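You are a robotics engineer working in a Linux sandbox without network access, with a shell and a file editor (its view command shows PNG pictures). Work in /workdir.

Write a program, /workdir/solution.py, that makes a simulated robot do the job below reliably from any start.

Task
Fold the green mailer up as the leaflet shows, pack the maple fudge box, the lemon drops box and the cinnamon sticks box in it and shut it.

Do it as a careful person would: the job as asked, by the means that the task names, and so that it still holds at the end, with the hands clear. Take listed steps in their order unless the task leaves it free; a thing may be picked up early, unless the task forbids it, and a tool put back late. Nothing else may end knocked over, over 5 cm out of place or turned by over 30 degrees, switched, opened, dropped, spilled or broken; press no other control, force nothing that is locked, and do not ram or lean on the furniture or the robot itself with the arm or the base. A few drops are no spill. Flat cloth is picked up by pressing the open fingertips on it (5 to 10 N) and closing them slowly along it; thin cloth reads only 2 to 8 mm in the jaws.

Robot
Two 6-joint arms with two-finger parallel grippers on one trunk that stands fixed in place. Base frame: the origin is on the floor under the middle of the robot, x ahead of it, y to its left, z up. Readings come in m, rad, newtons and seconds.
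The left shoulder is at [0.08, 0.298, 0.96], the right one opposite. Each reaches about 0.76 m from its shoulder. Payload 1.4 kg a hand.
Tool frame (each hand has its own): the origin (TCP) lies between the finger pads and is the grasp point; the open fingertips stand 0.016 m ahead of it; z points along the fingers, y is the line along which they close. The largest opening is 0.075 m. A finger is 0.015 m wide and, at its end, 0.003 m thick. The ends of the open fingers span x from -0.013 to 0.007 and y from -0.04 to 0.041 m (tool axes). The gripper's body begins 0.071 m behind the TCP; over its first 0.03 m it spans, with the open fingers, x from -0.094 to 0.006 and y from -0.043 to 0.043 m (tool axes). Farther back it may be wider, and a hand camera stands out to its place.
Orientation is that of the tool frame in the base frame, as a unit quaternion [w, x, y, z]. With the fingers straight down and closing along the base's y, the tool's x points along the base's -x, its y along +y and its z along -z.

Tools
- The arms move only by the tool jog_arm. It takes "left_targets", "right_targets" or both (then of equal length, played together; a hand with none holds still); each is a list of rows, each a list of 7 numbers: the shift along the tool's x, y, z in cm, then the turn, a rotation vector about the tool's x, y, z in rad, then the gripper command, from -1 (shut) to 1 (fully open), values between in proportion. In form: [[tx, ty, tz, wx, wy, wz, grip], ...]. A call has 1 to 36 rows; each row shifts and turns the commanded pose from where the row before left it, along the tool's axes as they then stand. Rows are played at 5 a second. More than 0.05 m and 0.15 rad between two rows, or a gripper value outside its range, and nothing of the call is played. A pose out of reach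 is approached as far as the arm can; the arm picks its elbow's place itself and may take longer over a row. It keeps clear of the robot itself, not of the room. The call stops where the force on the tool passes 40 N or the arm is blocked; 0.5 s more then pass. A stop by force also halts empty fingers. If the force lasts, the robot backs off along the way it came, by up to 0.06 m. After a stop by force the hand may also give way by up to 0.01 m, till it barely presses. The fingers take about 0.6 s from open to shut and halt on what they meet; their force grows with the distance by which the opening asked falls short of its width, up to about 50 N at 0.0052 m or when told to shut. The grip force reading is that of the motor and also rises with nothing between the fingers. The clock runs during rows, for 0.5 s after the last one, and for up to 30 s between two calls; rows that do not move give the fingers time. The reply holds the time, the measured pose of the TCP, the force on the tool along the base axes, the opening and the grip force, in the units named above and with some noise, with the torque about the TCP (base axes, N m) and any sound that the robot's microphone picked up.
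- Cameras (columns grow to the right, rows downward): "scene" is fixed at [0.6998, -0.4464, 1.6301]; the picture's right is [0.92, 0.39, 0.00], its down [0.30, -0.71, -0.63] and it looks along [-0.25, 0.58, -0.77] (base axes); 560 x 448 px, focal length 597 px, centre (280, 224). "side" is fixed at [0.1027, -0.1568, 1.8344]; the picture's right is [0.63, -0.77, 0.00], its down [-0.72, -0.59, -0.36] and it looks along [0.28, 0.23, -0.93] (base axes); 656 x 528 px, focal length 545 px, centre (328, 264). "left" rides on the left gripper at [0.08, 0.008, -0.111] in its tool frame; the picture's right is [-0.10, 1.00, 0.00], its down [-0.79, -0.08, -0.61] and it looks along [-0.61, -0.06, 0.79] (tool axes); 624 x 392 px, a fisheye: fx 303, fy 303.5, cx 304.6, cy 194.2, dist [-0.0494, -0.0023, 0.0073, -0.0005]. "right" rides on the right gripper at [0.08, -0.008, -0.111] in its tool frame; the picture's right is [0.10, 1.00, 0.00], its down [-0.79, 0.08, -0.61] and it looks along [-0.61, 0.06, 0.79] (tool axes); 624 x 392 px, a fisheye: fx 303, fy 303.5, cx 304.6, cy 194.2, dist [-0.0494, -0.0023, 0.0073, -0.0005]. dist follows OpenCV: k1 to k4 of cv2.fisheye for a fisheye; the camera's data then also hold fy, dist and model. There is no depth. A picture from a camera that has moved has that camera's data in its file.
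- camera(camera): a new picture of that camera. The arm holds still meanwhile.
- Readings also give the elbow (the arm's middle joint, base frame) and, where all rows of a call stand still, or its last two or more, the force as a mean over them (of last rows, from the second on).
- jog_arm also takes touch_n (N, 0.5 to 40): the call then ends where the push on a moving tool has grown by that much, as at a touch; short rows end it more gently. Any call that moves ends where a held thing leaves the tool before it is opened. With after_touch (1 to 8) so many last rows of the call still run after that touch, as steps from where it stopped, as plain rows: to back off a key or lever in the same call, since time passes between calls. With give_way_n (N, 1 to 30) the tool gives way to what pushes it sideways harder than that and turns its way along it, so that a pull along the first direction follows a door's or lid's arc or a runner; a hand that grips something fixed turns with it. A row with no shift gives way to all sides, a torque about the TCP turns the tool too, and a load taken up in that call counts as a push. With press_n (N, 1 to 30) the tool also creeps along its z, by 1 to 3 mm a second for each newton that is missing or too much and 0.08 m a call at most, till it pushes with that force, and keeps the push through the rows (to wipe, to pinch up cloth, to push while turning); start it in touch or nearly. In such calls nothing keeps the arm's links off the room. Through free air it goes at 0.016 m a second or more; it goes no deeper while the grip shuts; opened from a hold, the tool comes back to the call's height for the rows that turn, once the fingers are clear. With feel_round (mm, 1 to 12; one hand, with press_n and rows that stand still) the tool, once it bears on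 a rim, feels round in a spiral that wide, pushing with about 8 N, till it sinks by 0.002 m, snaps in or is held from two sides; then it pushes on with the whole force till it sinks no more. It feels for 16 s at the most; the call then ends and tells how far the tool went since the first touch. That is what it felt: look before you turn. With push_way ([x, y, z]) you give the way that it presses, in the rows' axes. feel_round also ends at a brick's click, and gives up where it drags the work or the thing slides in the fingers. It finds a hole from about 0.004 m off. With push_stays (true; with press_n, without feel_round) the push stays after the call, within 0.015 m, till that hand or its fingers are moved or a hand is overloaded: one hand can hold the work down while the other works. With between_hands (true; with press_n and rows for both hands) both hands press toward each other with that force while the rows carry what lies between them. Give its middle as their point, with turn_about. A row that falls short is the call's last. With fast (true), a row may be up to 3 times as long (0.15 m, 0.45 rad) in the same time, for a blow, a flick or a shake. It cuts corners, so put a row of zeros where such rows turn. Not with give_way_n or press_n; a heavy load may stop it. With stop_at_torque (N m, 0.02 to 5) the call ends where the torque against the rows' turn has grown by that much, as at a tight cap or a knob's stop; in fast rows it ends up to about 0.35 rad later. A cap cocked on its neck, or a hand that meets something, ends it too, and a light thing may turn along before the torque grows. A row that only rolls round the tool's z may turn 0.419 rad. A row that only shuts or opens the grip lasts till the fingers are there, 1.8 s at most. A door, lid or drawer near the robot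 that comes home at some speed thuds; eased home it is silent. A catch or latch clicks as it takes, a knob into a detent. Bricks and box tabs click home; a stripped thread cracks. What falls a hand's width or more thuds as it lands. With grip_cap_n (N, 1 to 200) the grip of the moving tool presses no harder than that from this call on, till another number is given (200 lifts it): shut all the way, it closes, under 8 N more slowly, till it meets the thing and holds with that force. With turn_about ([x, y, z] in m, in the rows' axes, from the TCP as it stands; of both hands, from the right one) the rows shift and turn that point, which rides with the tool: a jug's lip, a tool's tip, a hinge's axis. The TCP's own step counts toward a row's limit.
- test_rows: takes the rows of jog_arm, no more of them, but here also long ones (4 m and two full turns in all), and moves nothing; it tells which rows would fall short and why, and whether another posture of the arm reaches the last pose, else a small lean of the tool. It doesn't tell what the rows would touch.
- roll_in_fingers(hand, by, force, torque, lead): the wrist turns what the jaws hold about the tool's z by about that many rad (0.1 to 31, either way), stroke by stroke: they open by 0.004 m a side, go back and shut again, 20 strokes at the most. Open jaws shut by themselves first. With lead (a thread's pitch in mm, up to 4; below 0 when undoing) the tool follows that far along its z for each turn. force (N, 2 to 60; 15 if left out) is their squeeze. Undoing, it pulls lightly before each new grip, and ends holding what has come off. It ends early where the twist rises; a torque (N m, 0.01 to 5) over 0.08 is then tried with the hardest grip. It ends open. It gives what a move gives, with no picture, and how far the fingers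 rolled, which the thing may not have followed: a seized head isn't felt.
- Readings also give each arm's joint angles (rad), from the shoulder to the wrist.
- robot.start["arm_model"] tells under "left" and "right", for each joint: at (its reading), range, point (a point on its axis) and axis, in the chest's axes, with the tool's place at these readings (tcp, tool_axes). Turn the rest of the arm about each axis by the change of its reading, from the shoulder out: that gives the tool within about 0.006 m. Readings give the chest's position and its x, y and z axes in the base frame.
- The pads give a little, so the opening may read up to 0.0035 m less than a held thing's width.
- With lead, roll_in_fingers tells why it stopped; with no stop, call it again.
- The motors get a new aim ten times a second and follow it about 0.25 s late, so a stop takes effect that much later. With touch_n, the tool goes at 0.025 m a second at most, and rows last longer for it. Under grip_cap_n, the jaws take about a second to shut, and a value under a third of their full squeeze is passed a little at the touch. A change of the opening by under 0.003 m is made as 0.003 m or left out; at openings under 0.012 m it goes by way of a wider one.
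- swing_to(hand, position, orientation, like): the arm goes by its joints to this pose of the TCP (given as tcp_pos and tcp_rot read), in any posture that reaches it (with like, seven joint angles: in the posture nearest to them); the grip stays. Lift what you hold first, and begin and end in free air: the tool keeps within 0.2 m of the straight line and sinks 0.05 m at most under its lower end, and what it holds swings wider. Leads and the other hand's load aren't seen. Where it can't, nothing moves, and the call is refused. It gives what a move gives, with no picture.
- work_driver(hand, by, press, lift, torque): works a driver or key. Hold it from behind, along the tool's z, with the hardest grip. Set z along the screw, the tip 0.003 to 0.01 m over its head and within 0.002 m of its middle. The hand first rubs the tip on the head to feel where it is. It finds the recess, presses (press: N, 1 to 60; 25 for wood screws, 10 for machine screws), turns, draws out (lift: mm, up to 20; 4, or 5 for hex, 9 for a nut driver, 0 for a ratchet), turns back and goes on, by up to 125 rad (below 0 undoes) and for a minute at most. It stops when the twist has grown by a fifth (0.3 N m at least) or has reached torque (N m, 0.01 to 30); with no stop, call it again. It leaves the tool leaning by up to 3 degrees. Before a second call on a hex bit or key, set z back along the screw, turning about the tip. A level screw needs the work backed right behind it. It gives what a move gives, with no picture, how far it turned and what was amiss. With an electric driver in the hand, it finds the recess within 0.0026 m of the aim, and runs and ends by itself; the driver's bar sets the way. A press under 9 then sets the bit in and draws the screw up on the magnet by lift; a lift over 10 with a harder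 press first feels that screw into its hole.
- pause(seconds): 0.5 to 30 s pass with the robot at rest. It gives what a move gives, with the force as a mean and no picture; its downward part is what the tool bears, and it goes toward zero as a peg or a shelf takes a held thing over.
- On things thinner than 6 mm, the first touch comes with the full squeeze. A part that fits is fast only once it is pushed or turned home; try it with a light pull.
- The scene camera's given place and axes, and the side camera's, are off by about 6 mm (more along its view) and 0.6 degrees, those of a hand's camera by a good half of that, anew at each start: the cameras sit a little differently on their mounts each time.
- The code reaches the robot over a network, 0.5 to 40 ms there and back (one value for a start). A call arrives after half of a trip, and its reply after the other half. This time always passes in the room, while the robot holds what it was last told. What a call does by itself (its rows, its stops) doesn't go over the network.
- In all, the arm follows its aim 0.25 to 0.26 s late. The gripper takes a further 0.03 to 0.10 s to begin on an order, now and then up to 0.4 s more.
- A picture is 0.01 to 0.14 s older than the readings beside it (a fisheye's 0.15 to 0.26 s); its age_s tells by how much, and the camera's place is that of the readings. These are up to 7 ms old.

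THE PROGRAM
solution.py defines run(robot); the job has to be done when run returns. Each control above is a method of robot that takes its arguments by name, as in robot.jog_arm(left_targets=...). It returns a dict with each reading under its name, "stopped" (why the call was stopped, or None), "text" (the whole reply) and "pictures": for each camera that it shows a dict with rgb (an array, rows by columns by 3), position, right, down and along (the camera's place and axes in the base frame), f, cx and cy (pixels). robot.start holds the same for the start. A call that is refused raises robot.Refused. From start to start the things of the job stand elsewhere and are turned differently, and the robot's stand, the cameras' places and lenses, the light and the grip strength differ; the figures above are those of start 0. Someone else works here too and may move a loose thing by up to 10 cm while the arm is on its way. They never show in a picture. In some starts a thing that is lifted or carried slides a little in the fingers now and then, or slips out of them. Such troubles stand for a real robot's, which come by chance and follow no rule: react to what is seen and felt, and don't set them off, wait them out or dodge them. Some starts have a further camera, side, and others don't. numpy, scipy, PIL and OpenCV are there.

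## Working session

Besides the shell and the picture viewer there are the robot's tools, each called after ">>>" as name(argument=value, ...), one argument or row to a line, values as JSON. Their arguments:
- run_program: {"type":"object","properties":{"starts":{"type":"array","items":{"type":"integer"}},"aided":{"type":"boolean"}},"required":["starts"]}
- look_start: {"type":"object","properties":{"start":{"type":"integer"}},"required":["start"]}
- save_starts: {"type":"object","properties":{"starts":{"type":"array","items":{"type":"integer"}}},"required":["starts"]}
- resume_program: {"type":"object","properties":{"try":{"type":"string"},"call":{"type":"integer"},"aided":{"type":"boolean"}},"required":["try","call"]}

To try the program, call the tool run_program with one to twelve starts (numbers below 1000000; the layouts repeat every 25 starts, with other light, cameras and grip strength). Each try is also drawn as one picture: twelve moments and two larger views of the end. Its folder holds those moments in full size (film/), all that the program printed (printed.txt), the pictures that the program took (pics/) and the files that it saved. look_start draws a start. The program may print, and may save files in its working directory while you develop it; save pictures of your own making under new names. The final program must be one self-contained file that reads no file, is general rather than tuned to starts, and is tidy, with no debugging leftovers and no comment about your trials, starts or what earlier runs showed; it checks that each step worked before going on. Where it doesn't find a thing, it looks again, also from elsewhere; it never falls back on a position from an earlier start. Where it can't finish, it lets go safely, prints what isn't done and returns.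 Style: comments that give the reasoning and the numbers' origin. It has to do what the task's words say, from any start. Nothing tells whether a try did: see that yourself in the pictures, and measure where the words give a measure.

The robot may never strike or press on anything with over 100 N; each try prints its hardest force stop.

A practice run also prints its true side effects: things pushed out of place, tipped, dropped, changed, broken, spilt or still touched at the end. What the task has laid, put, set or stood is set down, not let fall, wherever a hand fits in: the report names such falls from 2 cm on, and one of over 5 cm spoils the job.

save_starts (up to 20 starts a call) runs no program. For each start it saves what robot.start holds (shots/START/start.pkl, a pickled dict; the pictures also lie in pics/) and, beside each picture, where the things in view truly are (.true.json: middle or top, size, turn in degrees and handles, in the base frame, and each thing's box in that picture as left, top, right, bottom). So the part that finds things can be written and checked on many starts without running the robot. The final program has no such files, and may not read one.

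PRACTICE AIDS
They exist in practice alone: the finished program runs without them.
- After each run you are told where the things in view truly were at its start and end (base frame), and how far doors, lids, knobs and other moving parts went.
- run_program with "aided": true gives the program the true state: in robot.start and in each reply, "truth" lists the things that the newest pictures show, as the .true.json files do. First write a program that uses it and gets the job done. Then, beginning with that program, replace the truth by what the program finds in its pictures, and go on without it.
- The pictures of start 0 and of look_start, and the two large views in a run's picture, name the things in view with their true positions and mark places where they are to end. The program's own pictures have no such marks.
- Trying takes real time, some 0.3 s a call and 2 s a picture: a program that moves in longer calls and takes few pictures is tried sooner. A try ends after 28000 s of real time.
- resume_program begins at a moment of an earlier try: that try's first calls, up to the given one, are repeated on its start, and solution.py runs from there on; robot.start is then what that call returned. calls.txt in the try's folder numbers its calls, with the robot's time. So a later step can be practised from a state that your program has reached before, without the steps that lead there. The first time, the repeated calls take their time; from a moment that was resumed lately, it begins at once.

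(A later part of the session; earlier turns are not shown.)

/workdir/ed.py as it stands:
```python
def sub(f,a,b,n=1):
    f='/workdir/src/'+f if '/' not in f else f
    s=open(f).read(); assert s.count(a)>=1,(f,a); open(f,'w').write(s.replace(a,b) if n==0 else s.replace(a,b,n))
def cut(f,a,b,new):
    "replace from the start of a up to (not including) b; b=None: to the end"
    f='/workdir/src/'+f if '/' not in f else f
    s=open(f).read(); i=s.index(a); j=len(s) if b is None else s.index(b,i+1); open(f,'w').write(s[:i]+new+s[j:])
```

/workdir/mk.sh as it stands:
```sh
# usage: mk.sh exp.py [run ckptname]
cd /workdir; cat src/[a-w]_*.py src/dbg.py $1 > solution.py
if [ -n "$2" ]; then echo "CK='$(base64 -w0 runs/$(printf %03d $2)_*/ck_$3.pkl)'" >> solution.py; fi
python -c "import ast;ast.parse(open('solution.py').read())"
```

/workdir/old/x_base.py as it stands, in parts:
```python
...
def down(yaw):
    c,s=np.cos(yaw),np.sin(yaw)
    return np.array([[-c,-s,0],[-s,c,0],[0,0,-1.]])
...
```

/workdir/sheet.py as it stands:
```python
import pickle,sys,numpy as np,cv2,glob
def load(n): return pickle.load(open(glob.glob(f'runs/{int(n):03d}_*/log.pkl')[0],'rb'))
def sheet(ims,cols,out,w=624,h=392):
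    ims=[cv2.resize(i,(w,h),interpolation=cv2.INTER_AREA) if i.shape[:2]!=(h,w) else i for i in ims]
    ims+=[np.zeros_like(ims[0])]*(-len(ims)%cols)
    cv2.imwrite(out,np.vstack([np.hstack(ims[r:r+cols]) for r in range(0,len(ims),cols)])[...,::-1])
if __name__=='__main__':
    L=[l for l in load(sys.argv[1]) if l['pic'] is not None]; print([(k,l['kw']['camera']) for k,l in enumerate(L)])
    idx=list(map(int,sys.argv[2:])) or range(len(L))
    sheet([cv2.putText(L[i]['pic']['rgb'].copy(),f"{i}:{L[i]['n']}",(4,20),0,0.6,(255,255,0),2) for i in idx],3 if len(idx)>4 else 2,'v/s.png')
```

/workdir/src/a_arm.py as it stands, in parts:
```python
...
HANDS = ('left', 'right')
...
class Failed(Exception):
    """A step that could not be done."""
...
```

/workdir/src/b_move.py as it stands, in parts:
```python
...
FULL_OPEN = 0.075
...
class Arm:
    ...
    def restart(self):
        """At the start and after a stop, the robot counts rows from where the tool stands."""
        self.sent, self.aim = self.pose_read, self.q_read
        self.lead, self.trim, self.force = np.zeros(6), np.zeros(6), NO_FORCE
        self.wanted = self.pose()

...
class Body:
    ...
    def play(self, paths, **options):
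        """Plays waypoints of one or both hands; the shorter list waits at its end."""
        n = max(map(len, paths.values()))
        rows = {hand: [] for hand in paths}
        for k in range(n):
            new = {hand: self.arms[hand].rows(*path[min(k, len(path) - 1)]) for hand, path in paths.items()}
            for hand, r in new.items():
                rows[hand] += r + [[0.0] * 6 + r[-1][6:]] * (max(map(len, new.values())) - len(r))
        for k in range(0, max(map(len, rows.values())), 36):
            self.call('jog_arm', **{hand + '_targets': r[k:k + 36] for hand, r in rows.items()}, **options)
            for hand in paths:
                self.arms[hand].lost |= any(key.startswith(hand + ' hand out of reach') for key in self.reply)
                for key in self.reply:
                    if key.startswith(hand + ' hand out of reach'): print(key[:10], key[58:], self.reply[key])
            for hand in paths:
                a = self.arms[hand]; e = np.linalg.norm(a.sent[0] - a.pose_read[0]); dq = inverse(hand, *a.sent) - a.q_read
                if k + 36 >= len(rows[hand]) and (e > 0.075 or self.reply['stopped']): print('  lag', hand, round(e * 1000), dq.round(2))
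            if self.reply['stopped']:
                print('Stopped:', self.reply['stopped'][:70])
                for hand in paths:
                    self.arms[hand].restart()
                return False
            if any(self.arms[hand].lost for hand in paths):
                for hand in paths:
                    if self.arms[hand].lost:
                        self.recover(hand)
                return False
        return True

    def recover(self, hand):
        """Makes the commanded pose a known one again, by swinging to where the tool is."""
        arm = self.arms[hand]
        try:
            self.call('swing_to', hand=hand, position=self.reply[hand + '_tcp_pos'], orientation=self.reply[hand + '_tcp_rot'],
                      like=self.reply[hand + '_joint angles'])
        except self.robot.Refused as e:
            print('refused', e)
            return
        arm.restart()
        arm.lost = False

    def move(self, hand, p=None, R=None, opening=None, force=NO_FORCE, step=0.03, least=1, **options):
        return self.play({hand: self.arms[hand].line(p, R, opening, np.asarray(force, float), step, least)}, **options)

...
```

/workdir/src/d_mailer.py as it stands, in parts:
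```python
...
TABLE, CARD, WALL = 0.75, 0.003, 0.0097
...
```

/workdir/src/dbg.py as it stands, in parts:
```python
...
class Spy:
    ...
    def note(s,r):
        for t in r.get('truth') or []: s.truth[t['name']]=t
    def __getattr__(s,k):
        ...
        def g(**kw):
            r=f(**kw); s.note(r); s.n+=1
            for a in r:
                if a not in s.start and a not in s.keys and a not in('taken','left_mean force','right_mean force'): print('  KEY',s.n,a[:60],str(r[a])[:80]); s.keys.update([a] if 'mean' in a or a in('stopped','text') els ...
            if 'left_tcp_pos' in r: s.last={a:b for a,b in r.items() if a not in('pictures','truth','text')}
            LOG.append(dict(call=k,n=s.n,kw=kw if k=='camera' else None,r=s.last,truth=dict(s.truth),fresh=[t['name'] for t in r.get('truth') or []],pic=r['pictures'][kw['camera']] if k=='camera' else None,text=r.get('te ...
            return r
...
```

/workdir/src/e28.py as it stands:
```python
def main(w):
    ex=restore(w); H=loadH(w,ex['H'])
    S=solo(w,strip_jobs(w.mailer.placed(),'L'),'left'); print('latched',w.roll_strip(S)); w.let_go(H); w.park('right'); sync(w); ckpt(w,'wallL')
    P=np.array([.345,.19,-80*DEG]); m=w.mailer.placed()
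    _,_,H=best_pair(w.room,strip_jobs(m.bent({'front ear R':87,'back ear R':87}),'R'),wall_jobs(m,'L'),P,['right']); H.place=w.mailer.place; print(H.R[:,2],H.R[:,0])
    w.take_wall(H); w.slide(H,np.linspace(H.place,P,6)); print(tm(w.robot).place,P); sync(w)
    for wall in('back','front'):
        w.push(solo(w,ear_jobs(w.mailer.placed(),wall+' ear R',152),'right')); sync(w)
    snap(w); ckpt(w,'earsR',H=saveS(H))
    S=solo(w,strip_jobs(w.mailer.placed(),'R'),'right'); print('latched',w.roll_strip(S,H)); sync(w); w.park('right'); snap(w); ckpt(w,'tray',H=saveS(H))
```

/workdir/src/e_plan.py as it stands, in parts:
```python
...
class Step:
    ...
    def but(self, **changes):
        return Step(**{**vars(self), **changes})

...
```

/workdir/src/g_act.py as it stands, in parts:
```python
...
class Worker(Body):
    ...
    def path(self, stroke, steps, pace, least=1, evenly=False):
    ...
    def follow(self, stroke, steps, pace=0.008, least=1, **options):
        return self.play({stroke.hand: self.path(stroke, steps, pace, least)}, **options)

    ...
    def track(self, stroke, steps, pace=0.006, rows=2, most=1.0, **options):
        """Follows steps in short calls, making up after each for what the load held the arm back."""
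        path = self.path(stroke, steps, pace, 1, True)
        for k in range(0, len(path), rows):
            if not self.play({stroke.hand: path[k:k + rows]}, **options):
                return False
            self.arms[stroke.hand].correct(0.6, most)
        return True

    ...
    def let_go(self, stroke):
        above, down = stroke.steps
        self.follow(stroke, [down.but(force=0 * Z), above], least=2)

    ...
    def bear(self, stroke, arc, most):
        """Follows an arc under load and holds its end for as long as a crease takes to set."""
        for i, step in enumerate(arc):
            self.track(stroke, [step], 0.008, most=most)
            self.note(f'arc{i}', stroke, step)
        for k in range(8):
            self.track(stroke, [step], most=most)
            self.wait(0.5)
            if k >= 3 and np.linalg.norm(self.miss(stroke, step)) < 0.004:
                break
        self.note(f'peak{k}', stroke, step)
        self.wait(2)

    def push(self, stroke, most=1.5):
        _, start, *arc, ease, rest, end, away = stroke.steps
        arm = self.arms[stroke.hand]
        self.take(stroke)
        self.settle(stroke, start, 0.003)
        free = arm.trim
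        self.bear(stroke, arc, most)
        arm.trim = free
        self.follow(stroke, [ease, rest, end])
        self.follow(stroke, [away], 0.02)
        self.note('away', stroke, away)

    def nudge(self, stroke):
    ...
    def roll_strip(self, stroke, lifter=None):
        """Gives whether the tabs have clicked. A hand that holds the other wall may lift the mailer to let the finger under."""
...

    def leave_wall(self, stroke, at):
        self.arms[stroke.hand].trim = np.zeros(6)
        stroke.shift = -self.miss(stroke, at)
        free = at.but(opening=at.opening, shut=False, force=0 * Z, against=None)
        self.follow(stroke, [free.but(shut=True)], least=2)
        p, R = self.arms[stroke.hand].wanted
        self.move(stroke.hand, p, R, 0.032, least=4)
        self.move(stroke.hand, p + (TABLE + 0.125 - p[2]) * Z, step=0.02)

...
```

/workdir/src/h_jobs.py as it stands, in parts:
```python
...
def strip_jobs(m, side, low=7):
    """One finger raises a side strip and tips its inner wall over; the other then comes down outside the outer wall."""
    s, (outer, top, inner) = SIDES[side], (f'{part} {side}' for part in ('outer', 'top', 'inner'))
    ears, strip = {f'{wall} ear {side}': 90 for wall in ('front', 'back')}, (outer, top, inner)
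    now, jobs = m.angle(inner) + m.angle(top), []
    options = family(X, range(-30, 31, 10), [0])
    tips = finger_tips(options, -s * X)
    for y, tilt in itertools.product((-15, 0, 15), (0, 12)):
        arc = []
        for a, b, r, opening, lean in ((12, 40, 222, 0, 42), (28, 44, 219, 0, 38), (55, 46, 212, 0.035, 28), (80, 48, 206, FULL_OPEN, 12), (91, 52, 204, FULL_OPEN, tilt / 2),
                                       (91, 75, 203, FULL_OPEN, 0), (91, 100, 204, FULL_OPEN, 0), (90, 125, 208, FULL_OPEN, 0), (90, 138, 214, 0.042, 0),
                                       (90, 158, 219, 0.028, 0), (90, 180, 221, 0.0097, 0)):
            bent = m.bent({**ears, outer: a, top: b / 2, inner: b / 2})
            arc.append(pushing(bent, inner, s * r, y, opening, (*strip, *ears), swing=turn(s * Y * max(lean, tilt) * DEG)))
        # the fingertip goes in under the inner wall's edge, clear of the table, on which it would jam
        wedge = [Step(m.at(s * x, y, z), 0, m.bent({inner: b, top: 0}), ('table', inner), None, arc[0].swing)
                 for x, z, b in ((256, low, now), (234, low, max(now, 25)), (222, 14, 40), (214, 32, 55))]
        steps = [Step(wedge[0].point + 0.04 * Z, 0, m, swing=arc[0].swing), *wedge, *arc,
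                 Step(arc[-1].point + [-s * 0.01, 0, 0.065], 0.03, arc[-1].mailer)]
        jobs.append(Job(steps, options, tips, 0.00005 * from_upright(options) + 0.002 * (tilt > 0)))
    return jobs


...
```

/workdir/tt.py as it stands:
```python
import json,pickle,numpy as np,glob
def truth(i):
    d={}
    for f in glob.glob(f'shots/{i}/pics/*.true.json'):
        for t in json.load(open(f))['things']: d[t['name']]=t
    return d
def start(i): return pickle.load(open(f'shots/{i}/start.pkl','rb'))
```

```bash
cd /workdir && sed -i "s/and a not in('taken','left_mean force','right_mean force'):/and a not in('taken','left_mean force','right_mean force') and not any(x in a for x in('allow a turn','stopped in','out of reach','stops so far')):/" src/dbg.py && grep -v "allow a turn" runs/047_start8/printed.txt | cut -c1-170 | head -75
```

```text
solo 4.0 [3, 3, 2, 2, 2, 1] left [0 0.5 -0.87] [0 -0.87 -0.5]
356 under: off [-4 -1 -3] F [-6 1 -3] Ft [11 -9 7] front~92 back~91 lid~-31 feL=87 beL=86 innerL=13 feR=-37 beR=-39 wingR=-5 topR=-5 innerR=5
357 s0: off [-14 0 -4] rot [1 3 0] F [-7 1 -2] Ft [15 -8 7] innerL=18
359 s1: off [2 5 4] F [-5 2 -1] Ft [9 -8 5] topL=9 innerL=38
361 s2: off [6 -4 -1] F [-3 2 -4] Ft [7 -8 5] outerL=8 innerL=36 moved [-1 -2 0]
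364 s3: off [-4 1 -2] F [-5 3 -1] Ft [6 -7 4] outerL=13 topL=11 innerL=39 outerR=4 TILT6 moved [-1 -2 0]
367 s4: off [0 -1 -1] w 34.8 F [-5 4 0] Ft [1 -5 4] back~89 feL=88 outerL=60 topL=7 innerL=29 outerR=1 moved [-1 -2 0]
369 s5: off [1 -3 1] w 74.5 F [-4 4 1] Ft [2 -7 2] beL=89 outerL=88 innerL=27 moved [-1 -2 0]
371 s6: off [-5 0 -1] w 74.5 F [-3 4 2] Ft [2 -9 3] outerL=90 topL=13 innerL=40 moved [-1 -2 0]
372 s7: off [-6 0 -2] w 74.5 F [-2 -1 4] Ft [4 -11 4] topL=29 innerL=47 moved [-1 -2 0]
374 s8: off [1 4 1] w 74.5 F [-3 0 4] Ft [2 -13 5] topL=52 innerL=45 moved [-1 -2 0]
376 s9: off [5 3 3] w 74.5 F [1 1 6] Ft [-1 -14 6] topL=66 innerL=48 moved [-1 -2 0]
378 s10: off [3 2 1] w 51.0 F [-1 1 5] Ft [-3 -13 7] outerL=89 topL=77 innerL=50 moved [-1 -2 0]
379 s11: off [-3 0 -1] w 34.3 F [1 1 4] Ft [-1 -13 9] topL=94 innerL=57 moved [-1 -2 0]
380 s12: off [3 1 3] w 24.6 F [1 -2 11] Ft [-1 -12 6] topL=98 innerL=64 moved [-1 -2 0]
381 shut: off [3 0 3] w 23.8 F [2 -4 14] Ft [-1 -12 6] innerL=66 moved [-1 -2 0]
382 down3: off [2 1 3] w 23.8 F [1 -4 16] Ft [0 -9 0]  moved [-1 -2 0]
383 down6: off [4 1 1] w 24.3 F [-1 -9 26] Ft [-1 -5 -8]  moved [-1 -2 0]
384 down9: off [5 1 -4] w 24.6 F [1 -11 31] Ft [-1 -2 -15]  moved [-1 -2 0]
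385 down12: off [3 3 -8] w 25.9 F [2 -11 31] Ft [-1 -1 -17] topL=96 moved [-1 -2 0]
386 down15: off [5 7 -11] w 27.0 F [1 -10 30] Ft [-1 -1 -18] innerL=68 moved [-1 -2 0]
387 down18: off [4 7 -13] w 27.3 F [3 -11 32] Ft [-2 0 -20]  moved [-1 -2 0]
388 down21: off [4 9 -17] w 27.3 F [1 -11 32] Ft [-2 -1 -19] topL=91 innerL=73 moved [-1 -2 0]
latched False
CKPT wallL call 393
[0 0.1736 -0.9848] [0 -0.9848 -0.1736]
  KEY 404 stopped in row 2 (left hand) the force on the tool passed its limit at 48 N (the readings are from after the 
  lag left 61 [0 0.16 0.11 -0.27 0.03 0]
Stopped: stopped in row 2 (left hand): the force on the tool passed its limit a
  KEY 405 stopped in row 7 (left hand) the force on the tool passed its limit at 42 N (the readings are from after the 
  lag left 46 [0 0.13 0.07 -0.19 -0.02 0.03]
Stopped: stopped in row 7 (left hand): the force on the tool passed its limit a
  KEY 406 stopped in row 7 (left hand) the force on the tool passed its limit at 40 N (the readings are from after the 
  lag left 46 [0 0.13 0.07 -0.19 -0.01 0.03]
Stopped: stopped in row 7 (left hand): the force on the tool passed its limit a
  KEY 407 stopped in row 6 (left hand) the force on the tool passed its limit at 41 N (the readings are from after the 
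  lag left 46 [-0.02 0.13 0.07 -0.19 0.03 0.03]
Stopped: stopped in row 6 (left hand): the force on the tool passed its limit a
  KEY 408 stopped in row 6 (left hand) the force on the tool passed its limit at 42 N (the readings are from after the 
  lag left 47 [0 0.12 0.07 -0.2 0.08 -0.01]
Stopped: stopped in row 6 (left hand): the force on the tool passed its limit a
408 wall: off [14 -2 39] rot [0 -4 0] F [1 0 6] back=87 lid=-33 beL=91 outerL=47 topL=63 innerL=56 outerR~3 topR~-1 innerR~12 moved [16 2 3]
[0.336 0.179 -1.57] [0.345 0.19 -1.396]
solo 1.7 [9] right [0 0 1] [0.99 -0.16 0]
419 arc0: off [1 -1 1] w 49.7 F [-4 6 -3] Ft [4 4 3] outerL=50 innerL=54 beR=-36 wingR=-3 outerR=0
421 arc1: off [-1 1 2] w 49.7 F [-2 7 -3] Ft [4 5 3] beR=-21
422 arc2: off [1 2 1] w 49.7 F [-3 8 -4] Ft [5 3 3] beR=-3
423 arc3: off [0 0 -1] w 49.7 F [-3 6 -2] Ft [5 3 3] beR=17
424 arc4: off [0 4 -1] w 49.7 F [-2 6 -2] Ft [5 3 3] beR=32
425 arc5: off [1 5 -1] w 49.7 F [-3 7 -2] Ft [6 2 4] beR=48
426 arc6: off [3 -6 -2] w 49.7 F [-2 3 0] Ft [5 3 3] beR=69
428 arc7: off [4 -5 -3] w 49.7 F [-3 4 -3] Ft [4 4 2] beR=84
430 arc8: off [0 -2 -2] w 49.7 F [-3 4 -2] Ft [2 7 3] beR=105
432 arc9: off [-4 0 5] w 49.7 F [7 -3 2] Ft [-1 9 0] beR=129
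434 arc10: off [-4 2 2] w 49.7 F [3 -2 2] Ft [1 8 0] beR=154
446 peak5: off [-1 1 3] w 49.7 F [1 -2 1] Ft [4 8 1] beL=93 beR=147
449 away: off [-2 3 6] w 49.7 F [-4 3 -2] Ft [7 2 5] innerL=56 beR=89
solo 3.4 [26] right [0 0 1] [0.99 0.16 0]
457 arc0: off [1 -1 0] F [-5 1 -2] Ft [1 8 1] 
459 arc1: off [1 -2 0] F [-5 1 -2] Ft [3 9 0] feR=-22
461 arc2: off [-4 1 2] F [-2 -1 0] Ft [4 9 -1] feR=-1
462 arc3: off [-1 1 0] F [-1 -1 3] Ft [4 10 0] feR=16
463 arc4: off [3 0 -2] F [4 -4 3] Ft [2 11 0] feR=28
464 arc5: off [5 -2 -4] F [5 -4 4] Ft [1 11 0] feR=43
466 arc6: off [5 3 -2] F [6 -3 2] Ft [1 9 1] feR=67
467 arc7: off [7 0 -5] F [5 -5 1] Ft [0 10 1] outerL=48 feR=82
469 arc8: off [3 0 -2] F [5 -4 0] Ft [-2 11 2] feR=111
470 arc9: off [-7 7 5] F [5 -4 1] Ft [-2 11 2] feR=137
471 arc10: off [-6 4 4] F [4 -5 1] Ft [-2 10 2] feR=156
479 peak3: off [2 -3 -2] F [-5 4 -1] Ft [4 5 2] 
482 away: off [-1 5 1] F [-4 2 -2] Ft [0 10 0] feR=91
CKPT earsR call 483
solo 7.4 [3, 3, 4, 2, 2, 2] right [0 0.17 -0.98] [0 -0.98 -0.17]
493 under: off [1 -1 0] F [3 -3 3] Ft [7 4 5] beL=86 outerL=54 innerL=45 moved [-5 -5 3]
495 s0: off [11 2 -8] rot [0 -3 -1] F [6 0 -4] Ft [4 3 6] beL=88 topL=52 innerL=66 moved [-5 -5 3]
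```

```bash
cd /workdir
python - <<'E'
from ed import *
sub('h_jobs.py',"""(91, 75, 203, FULL_OPEN, 0), (91, 100, 204, FULL_OPEN, 0), (90, 125, 208, FULL_OPEN, 0), (90, 138, 214, 0.042, 0),
                                       (90, 158, 219, 0.028, 0), (90, 180, 221, 0.0097, 0)):""","""(91, 75, 204, FULL_OPEN, 0), (91, 100, 207, FULL_OPEN, 0), (90, 125, 212, FULL_OPEN, 0), (90, 140, 215, 0.046, 0),
                                       (90, 158, 209, 0.028, 0), (90, 180, 203, WALL, 0)):""")
cut('g_act.py',"        for i, step in enumerate(arc):\n            self.track(stroke, [step], 0.008, grip_cap_n=13)","    def leave_wall(",'''        for i, step in enumerate(arc):
            self.track(stroke, [step], 0.008, grip_cap_n=40)
            if i > 7: self.note(f's{i}', stroke, step)
        shut, clicks, arm = arc[-1].but(shut=True), self.clicks, self.arms[stroke.hand]
        for attempt in range(3):
            self.follow(stroke, [shut], least=6, grip_cap_n=40)
            self.note('shut', stroke, shut)
            if arm.width < WALL + 0.002:
                self.follow(stroke, [shut], least=2, grip_cap_n=14)
                # sliding down in a light grip, the inner finger drags the tabs into their slots
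                for depth in np.arange(0.006, 0.03, 0.003):
                    if not self.track(stroke, [shut.but(point=shut.point - depth * Z)], most=2) or self.clicks >= clicks + 2:
                        break
                    self.note(f'down{depth*1000:.0f}', stroke, shut)
                if self.clicks >= clicks + 2:
                    break
            arm.trim = np.zeros(6)
            self.follow(stroke, [arc[-2].but(point=arc[-2].point - 0.008 * Z)], least=5)
            self.track(stroke, arc[-1:], 0.008, grip_cap_n=40)
        self.leave_wall(stroke, shut)
        return self.clicks >= clicks + 2

''')
sub('e28.py',"print('latched',w.roll_strip(S)); w.let_go(H)","need(w.roll_strip(S)); w.let_go(H)")
sub('e28.py',"print('latched',w.roll_strip(S,H))","need(w.roll_strip(S,H))")
sub('g_act.py',"            self.note(f'arc{i}', stroke, step)\n","            if VERBOSE: self.note(f'arc{i}', stroke, step)\n")
E
cat >> src/dbg.py <<'E'
VERBOSE=False
def need(ok):
    if not ok: raise Failed('need')
E
sh mk.sh src/e28.py 44 nudged
```

```text
(no output)
```

>>> resume_program(
  try="044_start8",
  call=347,
  aided=true,
)

```text
start 8: the program ran to its end; ended at 660 s after 129 calls; force stops 0; side effects: gift mailer left side is still touched; gift mailer left inner is still touched; picture: runs/048_start8/film.png
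truly, at the start (base frame, m): green mailer middle [0.401, 0.186, 0.751], turned -44.0 degrees; maple fudge box middle [0.581, -0.098, 0.774], turned -45.0 degrees; green mailer inside top [0.404, 0.189, 0.753], turned -44.0 degrees; lemon drops box middle [0.643, -0.035, 0.774], turned -45.0 degrees; cinnamon sticks box middle [0.706, 0.027, 0.774], turned -45.0 degrees; green mailer left outer wall middle [0.308, 0.275, 0.751], turned to -0.0 degrees (shut 90.0, open 0.0); green mailer left front ear middle [0.255, 0.2, 0.751], turned to -0.0 degrees (shut 90.0, open 0.0); green mailer left wall top middle [0.279, 0.302, 0.751], turned to 0.0 degrees (shut 90.0, open 0.0); green mailer left inner wall middle [0.252, 0.328, 0.751], turned to 0.0 degrees (shut 90.0, open 0.0); green mailer left back ear middle [0.38, 0.331, 0.751], turned to 0.0 degrees (shut 90.0, open 0.0); green mailer front wall middle [0.338, 0.12, 0.751], turned to 0.0 degrees (shut 90.0, open 0.0); green mailer back wall middle [0.465, 0.253, 0.751], turned to -0.0 degrees (shut 90.0, open 0.0); green mailer right front ear middle [0.422, 0.041, 0.751], turned to -0.0 degrees (shut 90.0, open 0.0); green mailer left lid wing middle [0.448, 0.393, 0.751], turned to 0.0 degrees (shut 90.0, open 0.0); green mailer right outer wall middle [0.495, 0.097, 0.751], turned to -0.0 degrees (shut 90.0, open 0.0); green mailer lid middle [0.527, 0.318, 0.751], turned to -0.0 degrees (shut 90.0, open 0.0)
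truly, at the end (base frame, m): green mailer middle [0.302, 0.188, 0.752], turned -88.0 degrees; maple fudge box middle [0.581, -0.098, 0.774], turned -45.0 degrees; green mailer inside top [0.306, 0.189, 0.754], turned -88.0 degrees; lemon drops box middle [0.643, -0.035, 0.774], turned -45.0 degrees; cinnamon sticks box middle [0.706, 0.027, 0.774], turned -45.0 degrees; green mailer left front ear middle [0.268, 0.277, 0.786], turned to 89.6 degrees (shut 90.0, open 0.0); green mailer left inner wall middle [0.299, 0.275, 0.789], turned to 99.0 degrees (shut 90.0, open 0.0); green mailer left outer wall middle [0.299, 0.282, 0.788], turned to 90.0 degrees (shut 90.0, open 0.0); green mailer left wall top middle [0.299, 0.278, 0.824], turned to 81.3 degrees (shut 90.0, open 0.0); green mailer left back ear middle [0.33, 0.279, 0.786], turned to 89.6 degrees (shut 90.0, open 0.0); green mailer right inner wall middle [0.308, -0.017, 0.759], turned to 12.7 degrees (shut 90.0, open 0.0); green mailer right wall top middle [0.307, 0.021, 0.752], turned to -1.0 degrees (shut 90.0, open 0.0); green mailer right back ear middle [0.375, 0.08, 0.786], turned to -34.6 degrees (shut 90.0, open 0.0); green mailer right outer wall middle [0.306, 0.059, 0.752], turned to 0.3 degrees (shut 90.0, open 0.0); green mailer front wall middle [0.246, 0.187, 0.788], turned to 90.7 degrees (shut 90.0, open 0.0); green mailer back wall middle [0.358, 0.19, 0.787], turned to 91.0 degrees (shut 90.0, open 0.0)
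truly, parts that move: green mailer left outer wall turns from 90 (shut) to 0 (open) degrees: -0 at the start, -0 to 90.4 on the way, 90 at the end; green mailer left front ear turns from 90 (shut) to 0 (open) degrees: -0 at the start, -0 to 90 on the way, 89.6 at the end; green mailer left wall top turns from 90 (shut) to 0 (open) degrees: 0 at the start, -0.6 to 98.2 on the way, 81.3 at the end; green mailer left inner wall turns from 90 (shut) to 0 (open) degrees: 0 at the start, 0 to 109.5 on the way, 99 at the end; green mailer left back ear turns from 90 (shut) to 0 (open) degrees: 0 at the start, 0 to 90 on the way, 89.6 at the end; green mailer front wall turns from 90 (shut) to 0 (open) degrees: 0 at the start, 0 to 92.4 on the way, 90.7 at the end; green mailer back wall turns from 90 (shut) to 0 (open) degrees: -0 at the start, -0 to 91.1 on the way, 91 at the end; green mailer right front ear turns from 90 (shut) to 0 (open) degrees: -0 at the start, -37 to -0 on the way, -36.9 at the end
ght 189 [0.05 0.17 0.13 0.28 -0.14 0.02]
  lag right 194 [0.07 0.18 0.12 0.3 -0.09 0.02]
  lag right 203 [0.1 0.19 0.1 0.29 -0.02 0.09]
  lag right 208 [0.12 0.2 0.09 0.3 0.04 0.09]
  lag right 211 [0.12 0.2 0.08 0.32 0.08 0.09]
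  lag right 216 [0.1 0.22 0.08 0.32 0.05 0.07]
Stopped: stopped in row 2 (right hand): the arm was blocked; the commanded pose
  lag right 87 [0.04 0.06 0.05 0.12 0.03 0.07]
  lag right 135 [0.07 0.09 0.07 0.21 0.07 0.09]
Stopped: stopped in row 2 (right hand): the arm was blocked; the commanded pose
  lag right 86 [0.05 0.07 0.03 0.1 0.04 0.06]
  lag right 132 [0.08 0.09 0.04 0.2 0.1 0.09]
Stopped: stopped in row 2 (right hand): the arm was blocked; the commanded pose
  lag right 81 [0.04 0.05 0.04 0.09 0.05 0.06]
  lag right 117 [0.07 0.08 0.05 0.15 0.08 0.07]
Stopped: stopped in row 2 (right hand): the arm was blocked; the commanded pose
  lag right 77 [0.04 0.05 0.04 0.09 0.05 0.06]
  lag right 106 [0.06 0.06 0.05 0.14 0.07 0.08]
  lag right 145 [0.08 0.09 0.07 0.21 0.12 0.09]
Stopped: stopped in row 2 (right hand): the arm was blocked; the commanded pose
  lag right 79 [0.04 0.05 0.04 0.1 0.05 0.07]
  lag right 115 [0.06 0.07 0.06 0.15 0.09 0.08]
Stopped: stopped in row 2 (right hand): the arm was blocked; the commanded pose
  lag right 76 [0.04 0.05 0.04 0.11 0.05 0.06]
  lag right 105 [0.05 0.06 0.05 0.16 0.07 0.07]
  lag right 145 [0.08 0.09 0.06 0.23 0.11 0.09]
Stopped: stopped in row 2 (right hand): the arm was blocked; the commanded pose
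  lag right 80 [0.04 0.05 0.04 0.12 0.06 0.05]
  lag right 115 [0.06 0.07 0.05 0.17 0.1 0.07]
Stopped: stopped in row 2 (right hand): the arm was blocked; the commanded pose
  lag right 78 [0.04 0.05 0.04 0.11 0.06 0.06]
  lag right 114 [0.06 0.07 0.05 0.17 0.09 0.07]
Stopped: stopped in row 2 (right hand): the arm was blocked; the commanded pose
  lag right 79 [0.04 0.05 0.04 0.11 0.06 0.05]
  lag right 114 [0.06 0.07 0.05 0.17 0.1 0.07]
Stopped: stopped in row 2 (right hand): the arm was blocked; the commanded pose
  lag right 79 [0.04 0.05 0.04 0.12 0.06 0.05]
  lag right 115 [0.06 0.07 0.04 0.19 0.1 0.06]
Stopped: stopped in row 2 (right hand): the arm was blocked; the commanded pose
473 peak7: off [20 80 107] rot [16 10 -10] w 50.0 F [2 1 0] front=91 back=91 lid=-34 wingR=-68 moved [-10 -26 -5]
  lag right 95 [0.02 0.07 0.05 0.2 0.1 0]
476 away: off [39 -22 -45] rot [-4 -12 2] w 49.7 F [-2 5 -1] Ft [3 0 -7] beR=-35 wingR~-40 topR=-1 innerR=13 moved [-5 -43 -9]
FAILED no stroke [27]
```

```bash
cd /workdir && cut -c1-170 runs/048_start8/printed.txt | head -42; python sheet.py 48
```

```text
solo 7.0 [4, 4, 4, 3, 3, 3] left [0 0.5 -0.87] [0 -0.87 -0.5]
356 under: off [-3 -3 -2] F [-6 0 -3] Ft [12 -9 7] front~92 back~91 lid~-31 feL=87 beL=86 innerL=13 feR=-37 beR=-39 wingR=-5 topR=-5 innerR=5
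374 s8: off [2 4 1] w 74.5 F [-3 1 5] Ft [0 -12 4] back~89 feL=90 beL=90 outerL=90 topL=50 innerL=45 moved [-1 -3 1]
376 s9: off [3 5 3] w 74.5 F [0 0 5] Ft [0 -13 6] topL=66 innerL=50 moved [-1 -3 1]
377 s10: off [4 2 2] w 45.9 F [-2 1 4] Ft [-2 -11 7] topL=81 moved [-1 -3 1]
378 s11: off [-2 1 1] w 27.3 F [2 1 4] Ft [-2 -10 6] topL=98 innerL=54 moved [-1 -3 1]
379 s12: off [1 4 1] w 16.5 F [-1 -1 4] Ft [0 -10 6] topL=84 innerL=82 moved [-1 -3 1]
380 shut: off [1 3 1] w 16.5 F [-2 -2 4] Ft [0 -10 6]  moved [-1 -3 1]
  lag left 12 [0.01 -0.05 -0.01 0.04 -0.02 -0.01]
Stopped: stopped in row 2 (left hand): the held thing left the tool; the comman
383 shut: off [-4 3 1] w 8.6 F [-4 4 -2] topL=73 innerL=107 moved [-2 -4 1]
385 down6: off [-4 -1 -5] w 8.6 F [-3 1 6]  moved [-2 -5 1]
386 down9: off [-4 0 -5] w 8.9 F [-3 -4 12] Ft [2 0 -6]  moved [-2 -5 1]
387 down12: off [-4 4 -6] w 9.2 F [-3 -5 17] Ft [2 2 -11]  moved [-2 -2 0]
388 down15: off [-3 13 -6] rot [3 1 0] w 9.5 F [-3 -6 17] Ft [1 4 -14] topL=75 innerL=105 moved [-1 3 -1]
  KEY 389 heard click, click
  lag right 96 [0.03 0.11 -0.03 0.26 -0.07 0.04]
  lag right 110 [0.24 -0.14 -0.33 0.3 -0.41 -0.11]
CKPT wallL call 394
[0 0.1736 -0.9848] [0 -0.9848 -0.1736]
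401 wall: off [-1 0 0] w 8.9 F [-1 -1 3] topL=81 innerL=99 moved [-2 -1 -1]
[0.345 0.191 -1.389] [0.345 0.19 -1.396]
solo 6.8 [9] right [0 0 1] [1 0 0]
  lag right 136 [0.01 0.18 0.02 0.16 -0.14 0.02]
  lag right 149 [0.01 0.17 0.08 0.08 -0.17 0.03]
  lag right 188 [0.01 0.16 0.18 0.12 -0.21 0.06]
  lag right 197 [0 0.16 0.18 0.15 -0.25 0.07]
  lag right 199 [-0.01 0.16 0.19 0.17 -0.25 0.07]
  lag right 200 [-0.01 0.15 0.21 0.15 -0.23 0.06]
  lag right 155 [-0.01 0.13 0.13 0.14 -0.23 0.02]
  lag right 173 [-0.01 0.13 0.18 0.14 -0.24 0.02]
  lag right 174 [0.01 0.13 0.17 0.17 -0.24 0.01]
  lag right 178 [0.01 0.14 0.15 0.23 -0.22 0.01]
  lag right 178 [0.02 0.15 0.15 0.23 -0.19 0.01]
  lag right 181 [0.03 0.15 0.14 0.25 -0.18 0.02]
  lag right 189 [0.05 0.17 0.13 0.28 -0.14 0.02]
  lag right 194 [0.07 0.18 0.12 0.3 -0.09 0.02]
  lag right 203 [0.1 0.19 0.1 0.29 -0.02 0.09]
  lag right 208 [0.12 0.2 0.09 0.3 0.04 0.09]
  lag right 211 [0.12 0.2 0.08 0.32 0.08 0.09]
  lag right 216 [0.1 0.22 0.08 0.32 0.05 0.07]
Stopped: stopped in row 2 (right hand): the arm was blocked; the commanded pose
[(0, 'left'), (1, 'left'), (2, 'right')]
```

```bash
cd /workdir && cat > t1.py <<'E'
from lib import *
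for l in load(48)[30:56]:
    r=l['r']; print(l['n'],l['call'],np.array(r['right_tcp_pos']),np.array(r['right_contact_force']),r['right_grip_width'],r['stopped'] and r['stopped'][:40])
E
python t1.py
```

```text
378 jog_arm [0.339 0.0277 0.7726] [2.3 0.5 20.8] 0.0697 None
379 jog_arm [0.339 0.0277 0.7726] [2.5 0.4 19.7] 0.0694 None
380 jog_arm [0.339 0.0277 0.7726] [3.1 -1.1 20.2] 0.0694 None
381 jog_arm [0.339 0.0277 0.7726] [2.5 -0.3 19.4] 0.0697 None
382 jog_arm [0.3467 0.0301 0.7792] [0.5 -2.7 4.8] 0.0697 stopped in row 2 (left hand): the held t
383 jog_arm [0.3469 0.0309 0.7801] [1.7 -1.5 2.7] 0.0697 None
384 jog_arm [0.3469 0.0309 0.7801] [1 0 3.2] 0.0697 None
385 jog_arm [0.3469 0.0309 0.7801] [1.3 -0.7 3.2] 0.0697 None
386 jog_arm [0.3469 0.0309 0.7801] [0.4 0.1 3] 0.0697 None
387 jog_arm [0.3469 0.0309 0.7802] [2 -0.7 1.5] 0.0697 None
388 jog_arm [0.347 0.0309 0.7802] [1.3 -0.6 2.3] 0.0697 None
389 jog_arm [0.347 0.031 0.7802] [1.8 -0.2 2.1] 0.0697 None
390 jog_arm [0.3468 0.0311 0.7802] [1.6 -1.9 2.8] 0.0697 None
391 jog_arm [0.3468 0.0311 0.7802] [0.9 0 2.1] 0.0697 None
392 jog_arm [0.3468 0.0311 0.7803] [0.5 -0.3 3.2] 0.0697 None
393 jog_arm [0.3819 0.075 0.9055] [0.1 2.2 -3.2] 0.0697 None
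394 jog_arm [0.226 -0.5168 0.9791] [0.5 -1.9 -2.9] 0.0697 None
395 jog_arm [0.2244 -0.5155 0.9786] [1.7 -0.8 -0.6] 0.0697 None
396 pause [0.2244 -0.5156 0.9786] [1.1 -0.4 -0.8] 0.0697 None
397 camera [0.2244 -0.5156 0.9786] [1.1 -0.4 -0.8] 0.0697 None
398 jog_arm [0.2243 -0.5157 0.9787] [0.6 -0.4 -0.7] 0.0697 None
399 jog_arm [0.2243 -0.5157 0.9788] [1.7 -0.5 -1.4] 0.0697 None
400 jog_arm [0.2242 -0.5157 0.9788] [0.8 -1.4 -0.8] 0.0697 None
401 jog_arm [0.2241 -0.5158 0.979] [0.7 -1 -0.9] 0.0697 None
402 jog_arm [0.224 -0.5158 0.9791] [0 -0.9 -2.1] 0.0697 None
403 jog_arm [0.2241 -0.5159 0.9792] [1.1 -1.4 -0.6] 0.0697 None
```

View /workdir/runs/048_start8/film.png

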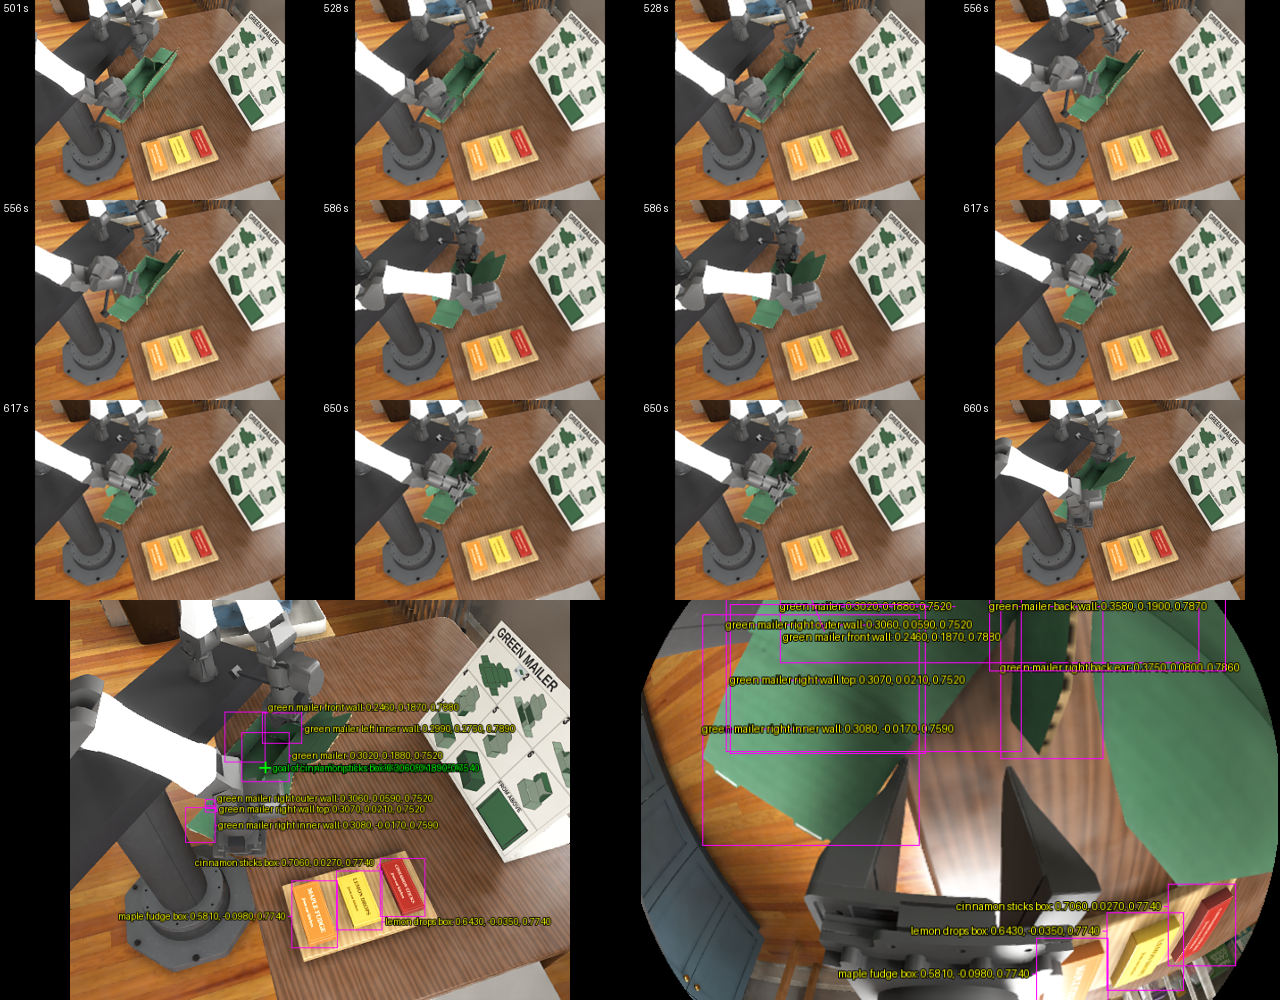

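```bash
cd /workdir
python - <<'E'
from ed import *
sub('b_move.py',"""                for hand in paths:
                    self.arms[hand].restart()
                return False""","""                self.resume([hand for hand in HANDS if hand not in paths])
                return False""")
sub('b_move.py',"    def recover(self, hand):",'''    def resume(self, resting):
        """A stop takes the push off both arms; a resting hand that held the mailer down presses again."""
        pushes = {hand: (*arm.wanted, arm.opening, arm.force) for hand, arm in self.arms.items() if hand in resting and arm.force.any()}
        for arm in self.arms.values():
            arm.restart()
        for hand, push in pushes.items():
            self.move(hand, *push, least=3)

    def recover(self, hand):''')
sub('g_act.py',"""            if not self.play({stroke.hand: path[k:k + rows]}, **options):
                return False
""","""            # card that gives way between the jaws counts as a lost load, which is no reason to give up
            if not self.play({stroke.hand: path[k:k + rows]}, **options) and 'held thing' not in str(self.reply['stopped']):
                return False
""")
sub('h_jobs.py',"""(90, 140, 215, 0.046, 0),
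                                       (90, 158, 209, 0.028, 0), (90, 180, 203, WALL, 0)):""","""(89, 140, 215, 0.06, 0),
                                       (89, 158, 212, 0.048, 0), (90, 176, 208, 0.036, 0), (90, 180, 205, WALL, 0)):""")
sub('g_act.py',"""            self.follow(stroke, [arc[-2].but(point=arc[-2].point - 0.008 * Z)], least=5)
            self.track(stroke, arc[-1:], 0.008, grip_cap_n=40)""","""            self.follow(stroke, [arc[-3].but(point=arc[-3].point - 0.008 * Z)], least=5)
            self.track(stroke, arc[-2:], 0.008, grip_cap_n=40)""")
sub('g_act.py',"""        for i, step in enumerate(arc):
            self.track(stroke, [step], 0.008, most=most)
""","""        for i, step in enumerate(arc):
            if not self.track(stroke, [step], 0.008, most=most):
                raise Failed('the hand was stopped')
""")
E
sh mk.sh src/e28.py 44 nudged
```

```text
(no output)
```

>>> resume_program(
  try="044_start8",
  call=347,
  aided=true,
)

```text
start 8: the program ran to its end; ended at 744 s after 214 calls; force stops 2, the hardest at 40 N; side effects: gift mailer left side is still touched; gift mailer left inner is still touched; picture: runs/049_start8/film.png
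truly, at the start (base frame, m): green mailer middle [0.401, 0.186, 0.751], turned -44.0 degrees; maple fudge box middle [0.581, -0.098, 0.774], turned -45.0 degrees; green mailer inside top [0.404, 0.189, 0.753], turned -44.0 degrees; lemon drops box middle [0.643, -0.035, 0.774], turned -45.0 degrees; cinnamon sticks box middle [0.706, 0.027, 0.774], turned -45.0 degrees; green mailer left outer wall middle [0.308, 0.275, 0.751], turned to -0.0 degrees (shut 90.0, open 0.0); green mailer left front ear middle [0.255, 0.2, 0.751], turned to -0.0 degrees (shut 90.0, open 0.0); green mailer left wall top middle [0.279, 0.302, 0.751], turned to 0.0 degrees (shut 90.0, open 0.0); green mailer left inner wall middle [0.252, 0.328, 0.751], turned to 0.0 degrees (shut 90.0, open 0.0); green mailer left back ear middle [0.38, 0.331, 0.751], turned to 0.0 degrees (shut 90.0, open 0.0); green mailer front wall middle [0.338, 0.12, 0.751], turned to 0.0 degrees (shut 90.0, open 0.0); green mailer back wall middle [0.465, 0.253, 0.751], turned to -0.0 degrees (shut 90.0, open 0.0); green mailer right front ear middle [0.422, 0.041, 0.751], turned to -0.0 degrees (shut 90.0, open 0.0); green mailer left lid wing middle [0.448, 0.393, 0.751], turned to 0.0 degrees (shut 90.0, open 0.0); green mailer right outer wall middle [0.495, 0.097, 0.751], turned to -0.0 degrees (shut 90.0, open 0.0); green mailer lid middle [0.527, 0.318, 0.751], turned to -0.0 degrees (shut 90.0, open 0.0)
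truly, at the end (base frame, m): green mailer middle [0.335, 0.19, 0.751], turned -80.0 degrees; maple fudge box middle [0.581, -0.098, 0.774], turned -45.0 degrees; green mailer inside top [0.339, 0.19, 0.753], turned -80.0 degrees; lemon drops box middle [0.643, -0.035, 0.774], turned -45.0 degrees; cinnamon sticks box middle [0.706, 0.027, 0.774], turned -45.0 degrees; green mailer left front ear middle [0.289, 0.273, 0.785], turned to 89.6 degrees (shut 90.0, open 0.0); green mailer left inner wall middle [0.32, 0.275, 0.789], turned to 100.4 degrees (shut 90.0, open 0.0); green mailer left outer wall middle [0.319, 0.281, 0.787], turned to 90.1 degrees (shut 90.0, open 0.0); green mailer left wall top middle [0.319, 0.278, 0.823], turned to 80.0 degrees (shut 90.0, open 0.0); green mailer left back ear middle [0.352, 0.284, 0.787], turned to 89.6 degrees (shut 90.0, open 0.0); green mailer right front ear middle [0.321, 0.096, 0.785], turned to 90.4 degrees (shut 90.0, open 0.0); green mailer front wall middle [0.28, 0.18, 0.787], turned to 91.0 degrees (shut 90.0, open 0.0); green mailer right back ear middle [0.406, 0.086, 0.786], turned to 16.5 degrees (shut 90.0, open 0.0); green mailer right lid wing middle [0.453, 0.101, 0.86], turned to -8.0 degrees (shut 90.0, open 0.0); green mailer back wall middle [0.393, 0.2, 0.787], turned to 87.1 degrees (shut 90.0, open 0.0); green mailer right outer wall middle [0.358, 0.063, 0.752], turned to -0.0 degrees (shut 90.0, open 0.0)
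truly, parts that move: green mailer left outer wall turns from 90 (shut) to 0 (open) degrees: -0 at the start, -0 to 90.3 on the way, 90.1 at the end; green mailer left front ear turns from 90 (shut) to 0 (open) degrees: -0 at the start, -0 to 90 on the way, 89.6 at the end; green mailer left wall top turns from 90 (shut) to 0 (open) degrees: 0 at the start, -0.6 to 80 on the way, 80 at the end; green mailer left inner wall turns from 90 (shut) to 0 (open) degrees: 0 at the start, 0 to 110.1 on the way, 100.4 at the end; green mailer left back ear turns from 90 (shut) to 0 (open) degrees: 0 at the start, 0 to 90 on the way, 89.6 at the end; green mailer front wall turns from 90 (shut) to 0 (open) degrees: 0 at the start, 0 to 92.4 on the way, 91 at the end; green mailer back wall turns from 90 (shut) to 0 (open) degrees: -0 at the start, -0 to 91 on the way, 87.1 at the end; green mailer right front ear turns from 90 (shut) to 0 (open) degrees: -0 at the start, -37 to 159.1 on the way, 90.4 at the end
0]
512 s13: off [-1 3 3] w 9.2 F [8 -6 1] Ft [-5 4 2]  moved [2 -11 0]
513 shut: off [1 2 2] w 1.9 F [8 -7 1] Ft [-5 4 2]  moved [2 -11 0]
515 down6: off [3 0 1] w 2.4 F [-1 3 7]  moved [2 -11 0]
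516 down9: off [2 1 0] w 2.4 F [-4 7 11] Ft [2 -3 -3] feR=93 moved [2 -11 0]
517 down12: off [1 1 -1] w 2.4 F [0 1 12] Ft [1 -2 -5]  moved [2 -11 0]
518 down15: off [0 1 -1] w 2.4 F [1 -1 14] Ft [1 -2 -8] feR=95 moved [2 -11 0]
519 down18: off [-4 0 -2] w 2.7 F [1 0 17] Ft [3 -3 -12] feR=98 moved [2 -11 0]
520 down21: off [-6 -1 -3] w 3.0 F [1 1 22] Ft [0 0 -15] feR=100 moved [2 -11 0]
  lag right 81 [0 0.14 0.05 -0.12 -0.03 -0.01]
521 down24: off [-7 -1 -4] w 3.0 F [1 -2 26] Ft [-2 2 -18]  moved [2 -11 0]
  lag right 72 [-0.01 0.11 0.04 -0.04 -0.03 -0.01]
Stopped: stopped in row 1 (right hand): the held thing left the tool; the comma
527 shut: off [2 -1 -2] w 1.9 F [8 -6 2] Ft [-3 3 1] back=87 feR=91 beR=16 moved [2 -11 0]
529 down6: off [3 -3 -3] w 2.4 F [-1 2 7]  moved [2 -11 0]
530 down9: off [3 -3 -3] w 2.4 F [0 2 7] Ft [3 -3 -2]  moved [2 -11 0]
531 down12: off [3 -3 -4] w 2.4 F [-1 2 10] Ft [8 -8 -5]  moved [2 -11 0]
532 down15: off [2 -3 -4] w 2.4 F [-4 2 16] Ft [10 -9 -7]  moved [2 -11 0]
533 down18: off [2 -3 -5] w 2.4 F [-1 1 16] Ft [11 -11 -10]  moved [2 -11 0]
534 down21: off [1 -3 -5] w 2.4 F [0 1 20] Ft [5 -4 -13] feR=93 moved [2 -11 0]
535 down24: off [-1 -4 -6] w 2.4 F [6 -6 21] Ft [-1 2 -16]  moved [2 -11 0]
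536 down27: off [0 -2 -12] w 3.5 F [6 -8 25] Ft [-7 8 -18] feR=95 moved [2 -11 0]
  lag right 46 [-0.01 -0.08 -0.03 0.15 -0.02 0]
Stopped: stopped in row 2 (right hand): the force on the tool passed its limit 
543 shut: off [2 0 0] w 1.9 F [4 -2 -2] Ft [6 -7 0] feR=90 moved [2 -11 -1]
545 down6: off [3 -2 -2] w 2.4 F [-5 6 7] Ft [12 -12 -2]  moved [2 -11 -1]
546 down9: off [2 -2 -3] w 2.4 F [-5 6 9] Ft [15 -15 -4] feR=92 moved [2 -11 -1]
547 down12: off [1 -3 -3] w 2.4 F [-3 4 11] Ft [14 -14 -5]  moved [2 -11 -1]
548 down15: off [1 -3 -4] w 2.4 F [-3 2 13] Ft [14 -14 -8]  moved [2 -11 -1]
549 down18: off [1 -3 -5] w 2.4 F [-1 2 16] Ft [12 -12 -10]  moved [1 -11 -1]
550 down21: off [0 -3 -5] w 2.4 F [0 1 21] Ft [8 -9 -13] feR=93 moved [1 -11 -1]
551 down24: off [-2 -4 -7] w 2.7 F [0 -1 24] Ft [3 -3 -16] feR=95 moved [1 -11 -1]
552 down27: off [0 -2 -9] w 3.0 F [8 -10 27] Ft [-3 3 -19]  moved [1 -11 -1]
  lag right 46 [-0.02 -0.07 -0.04 0.14 -0.01 0.01]
Stopped: stopped in row 2 (right hand): the force on the tool passed its limit 
FAILED need
```

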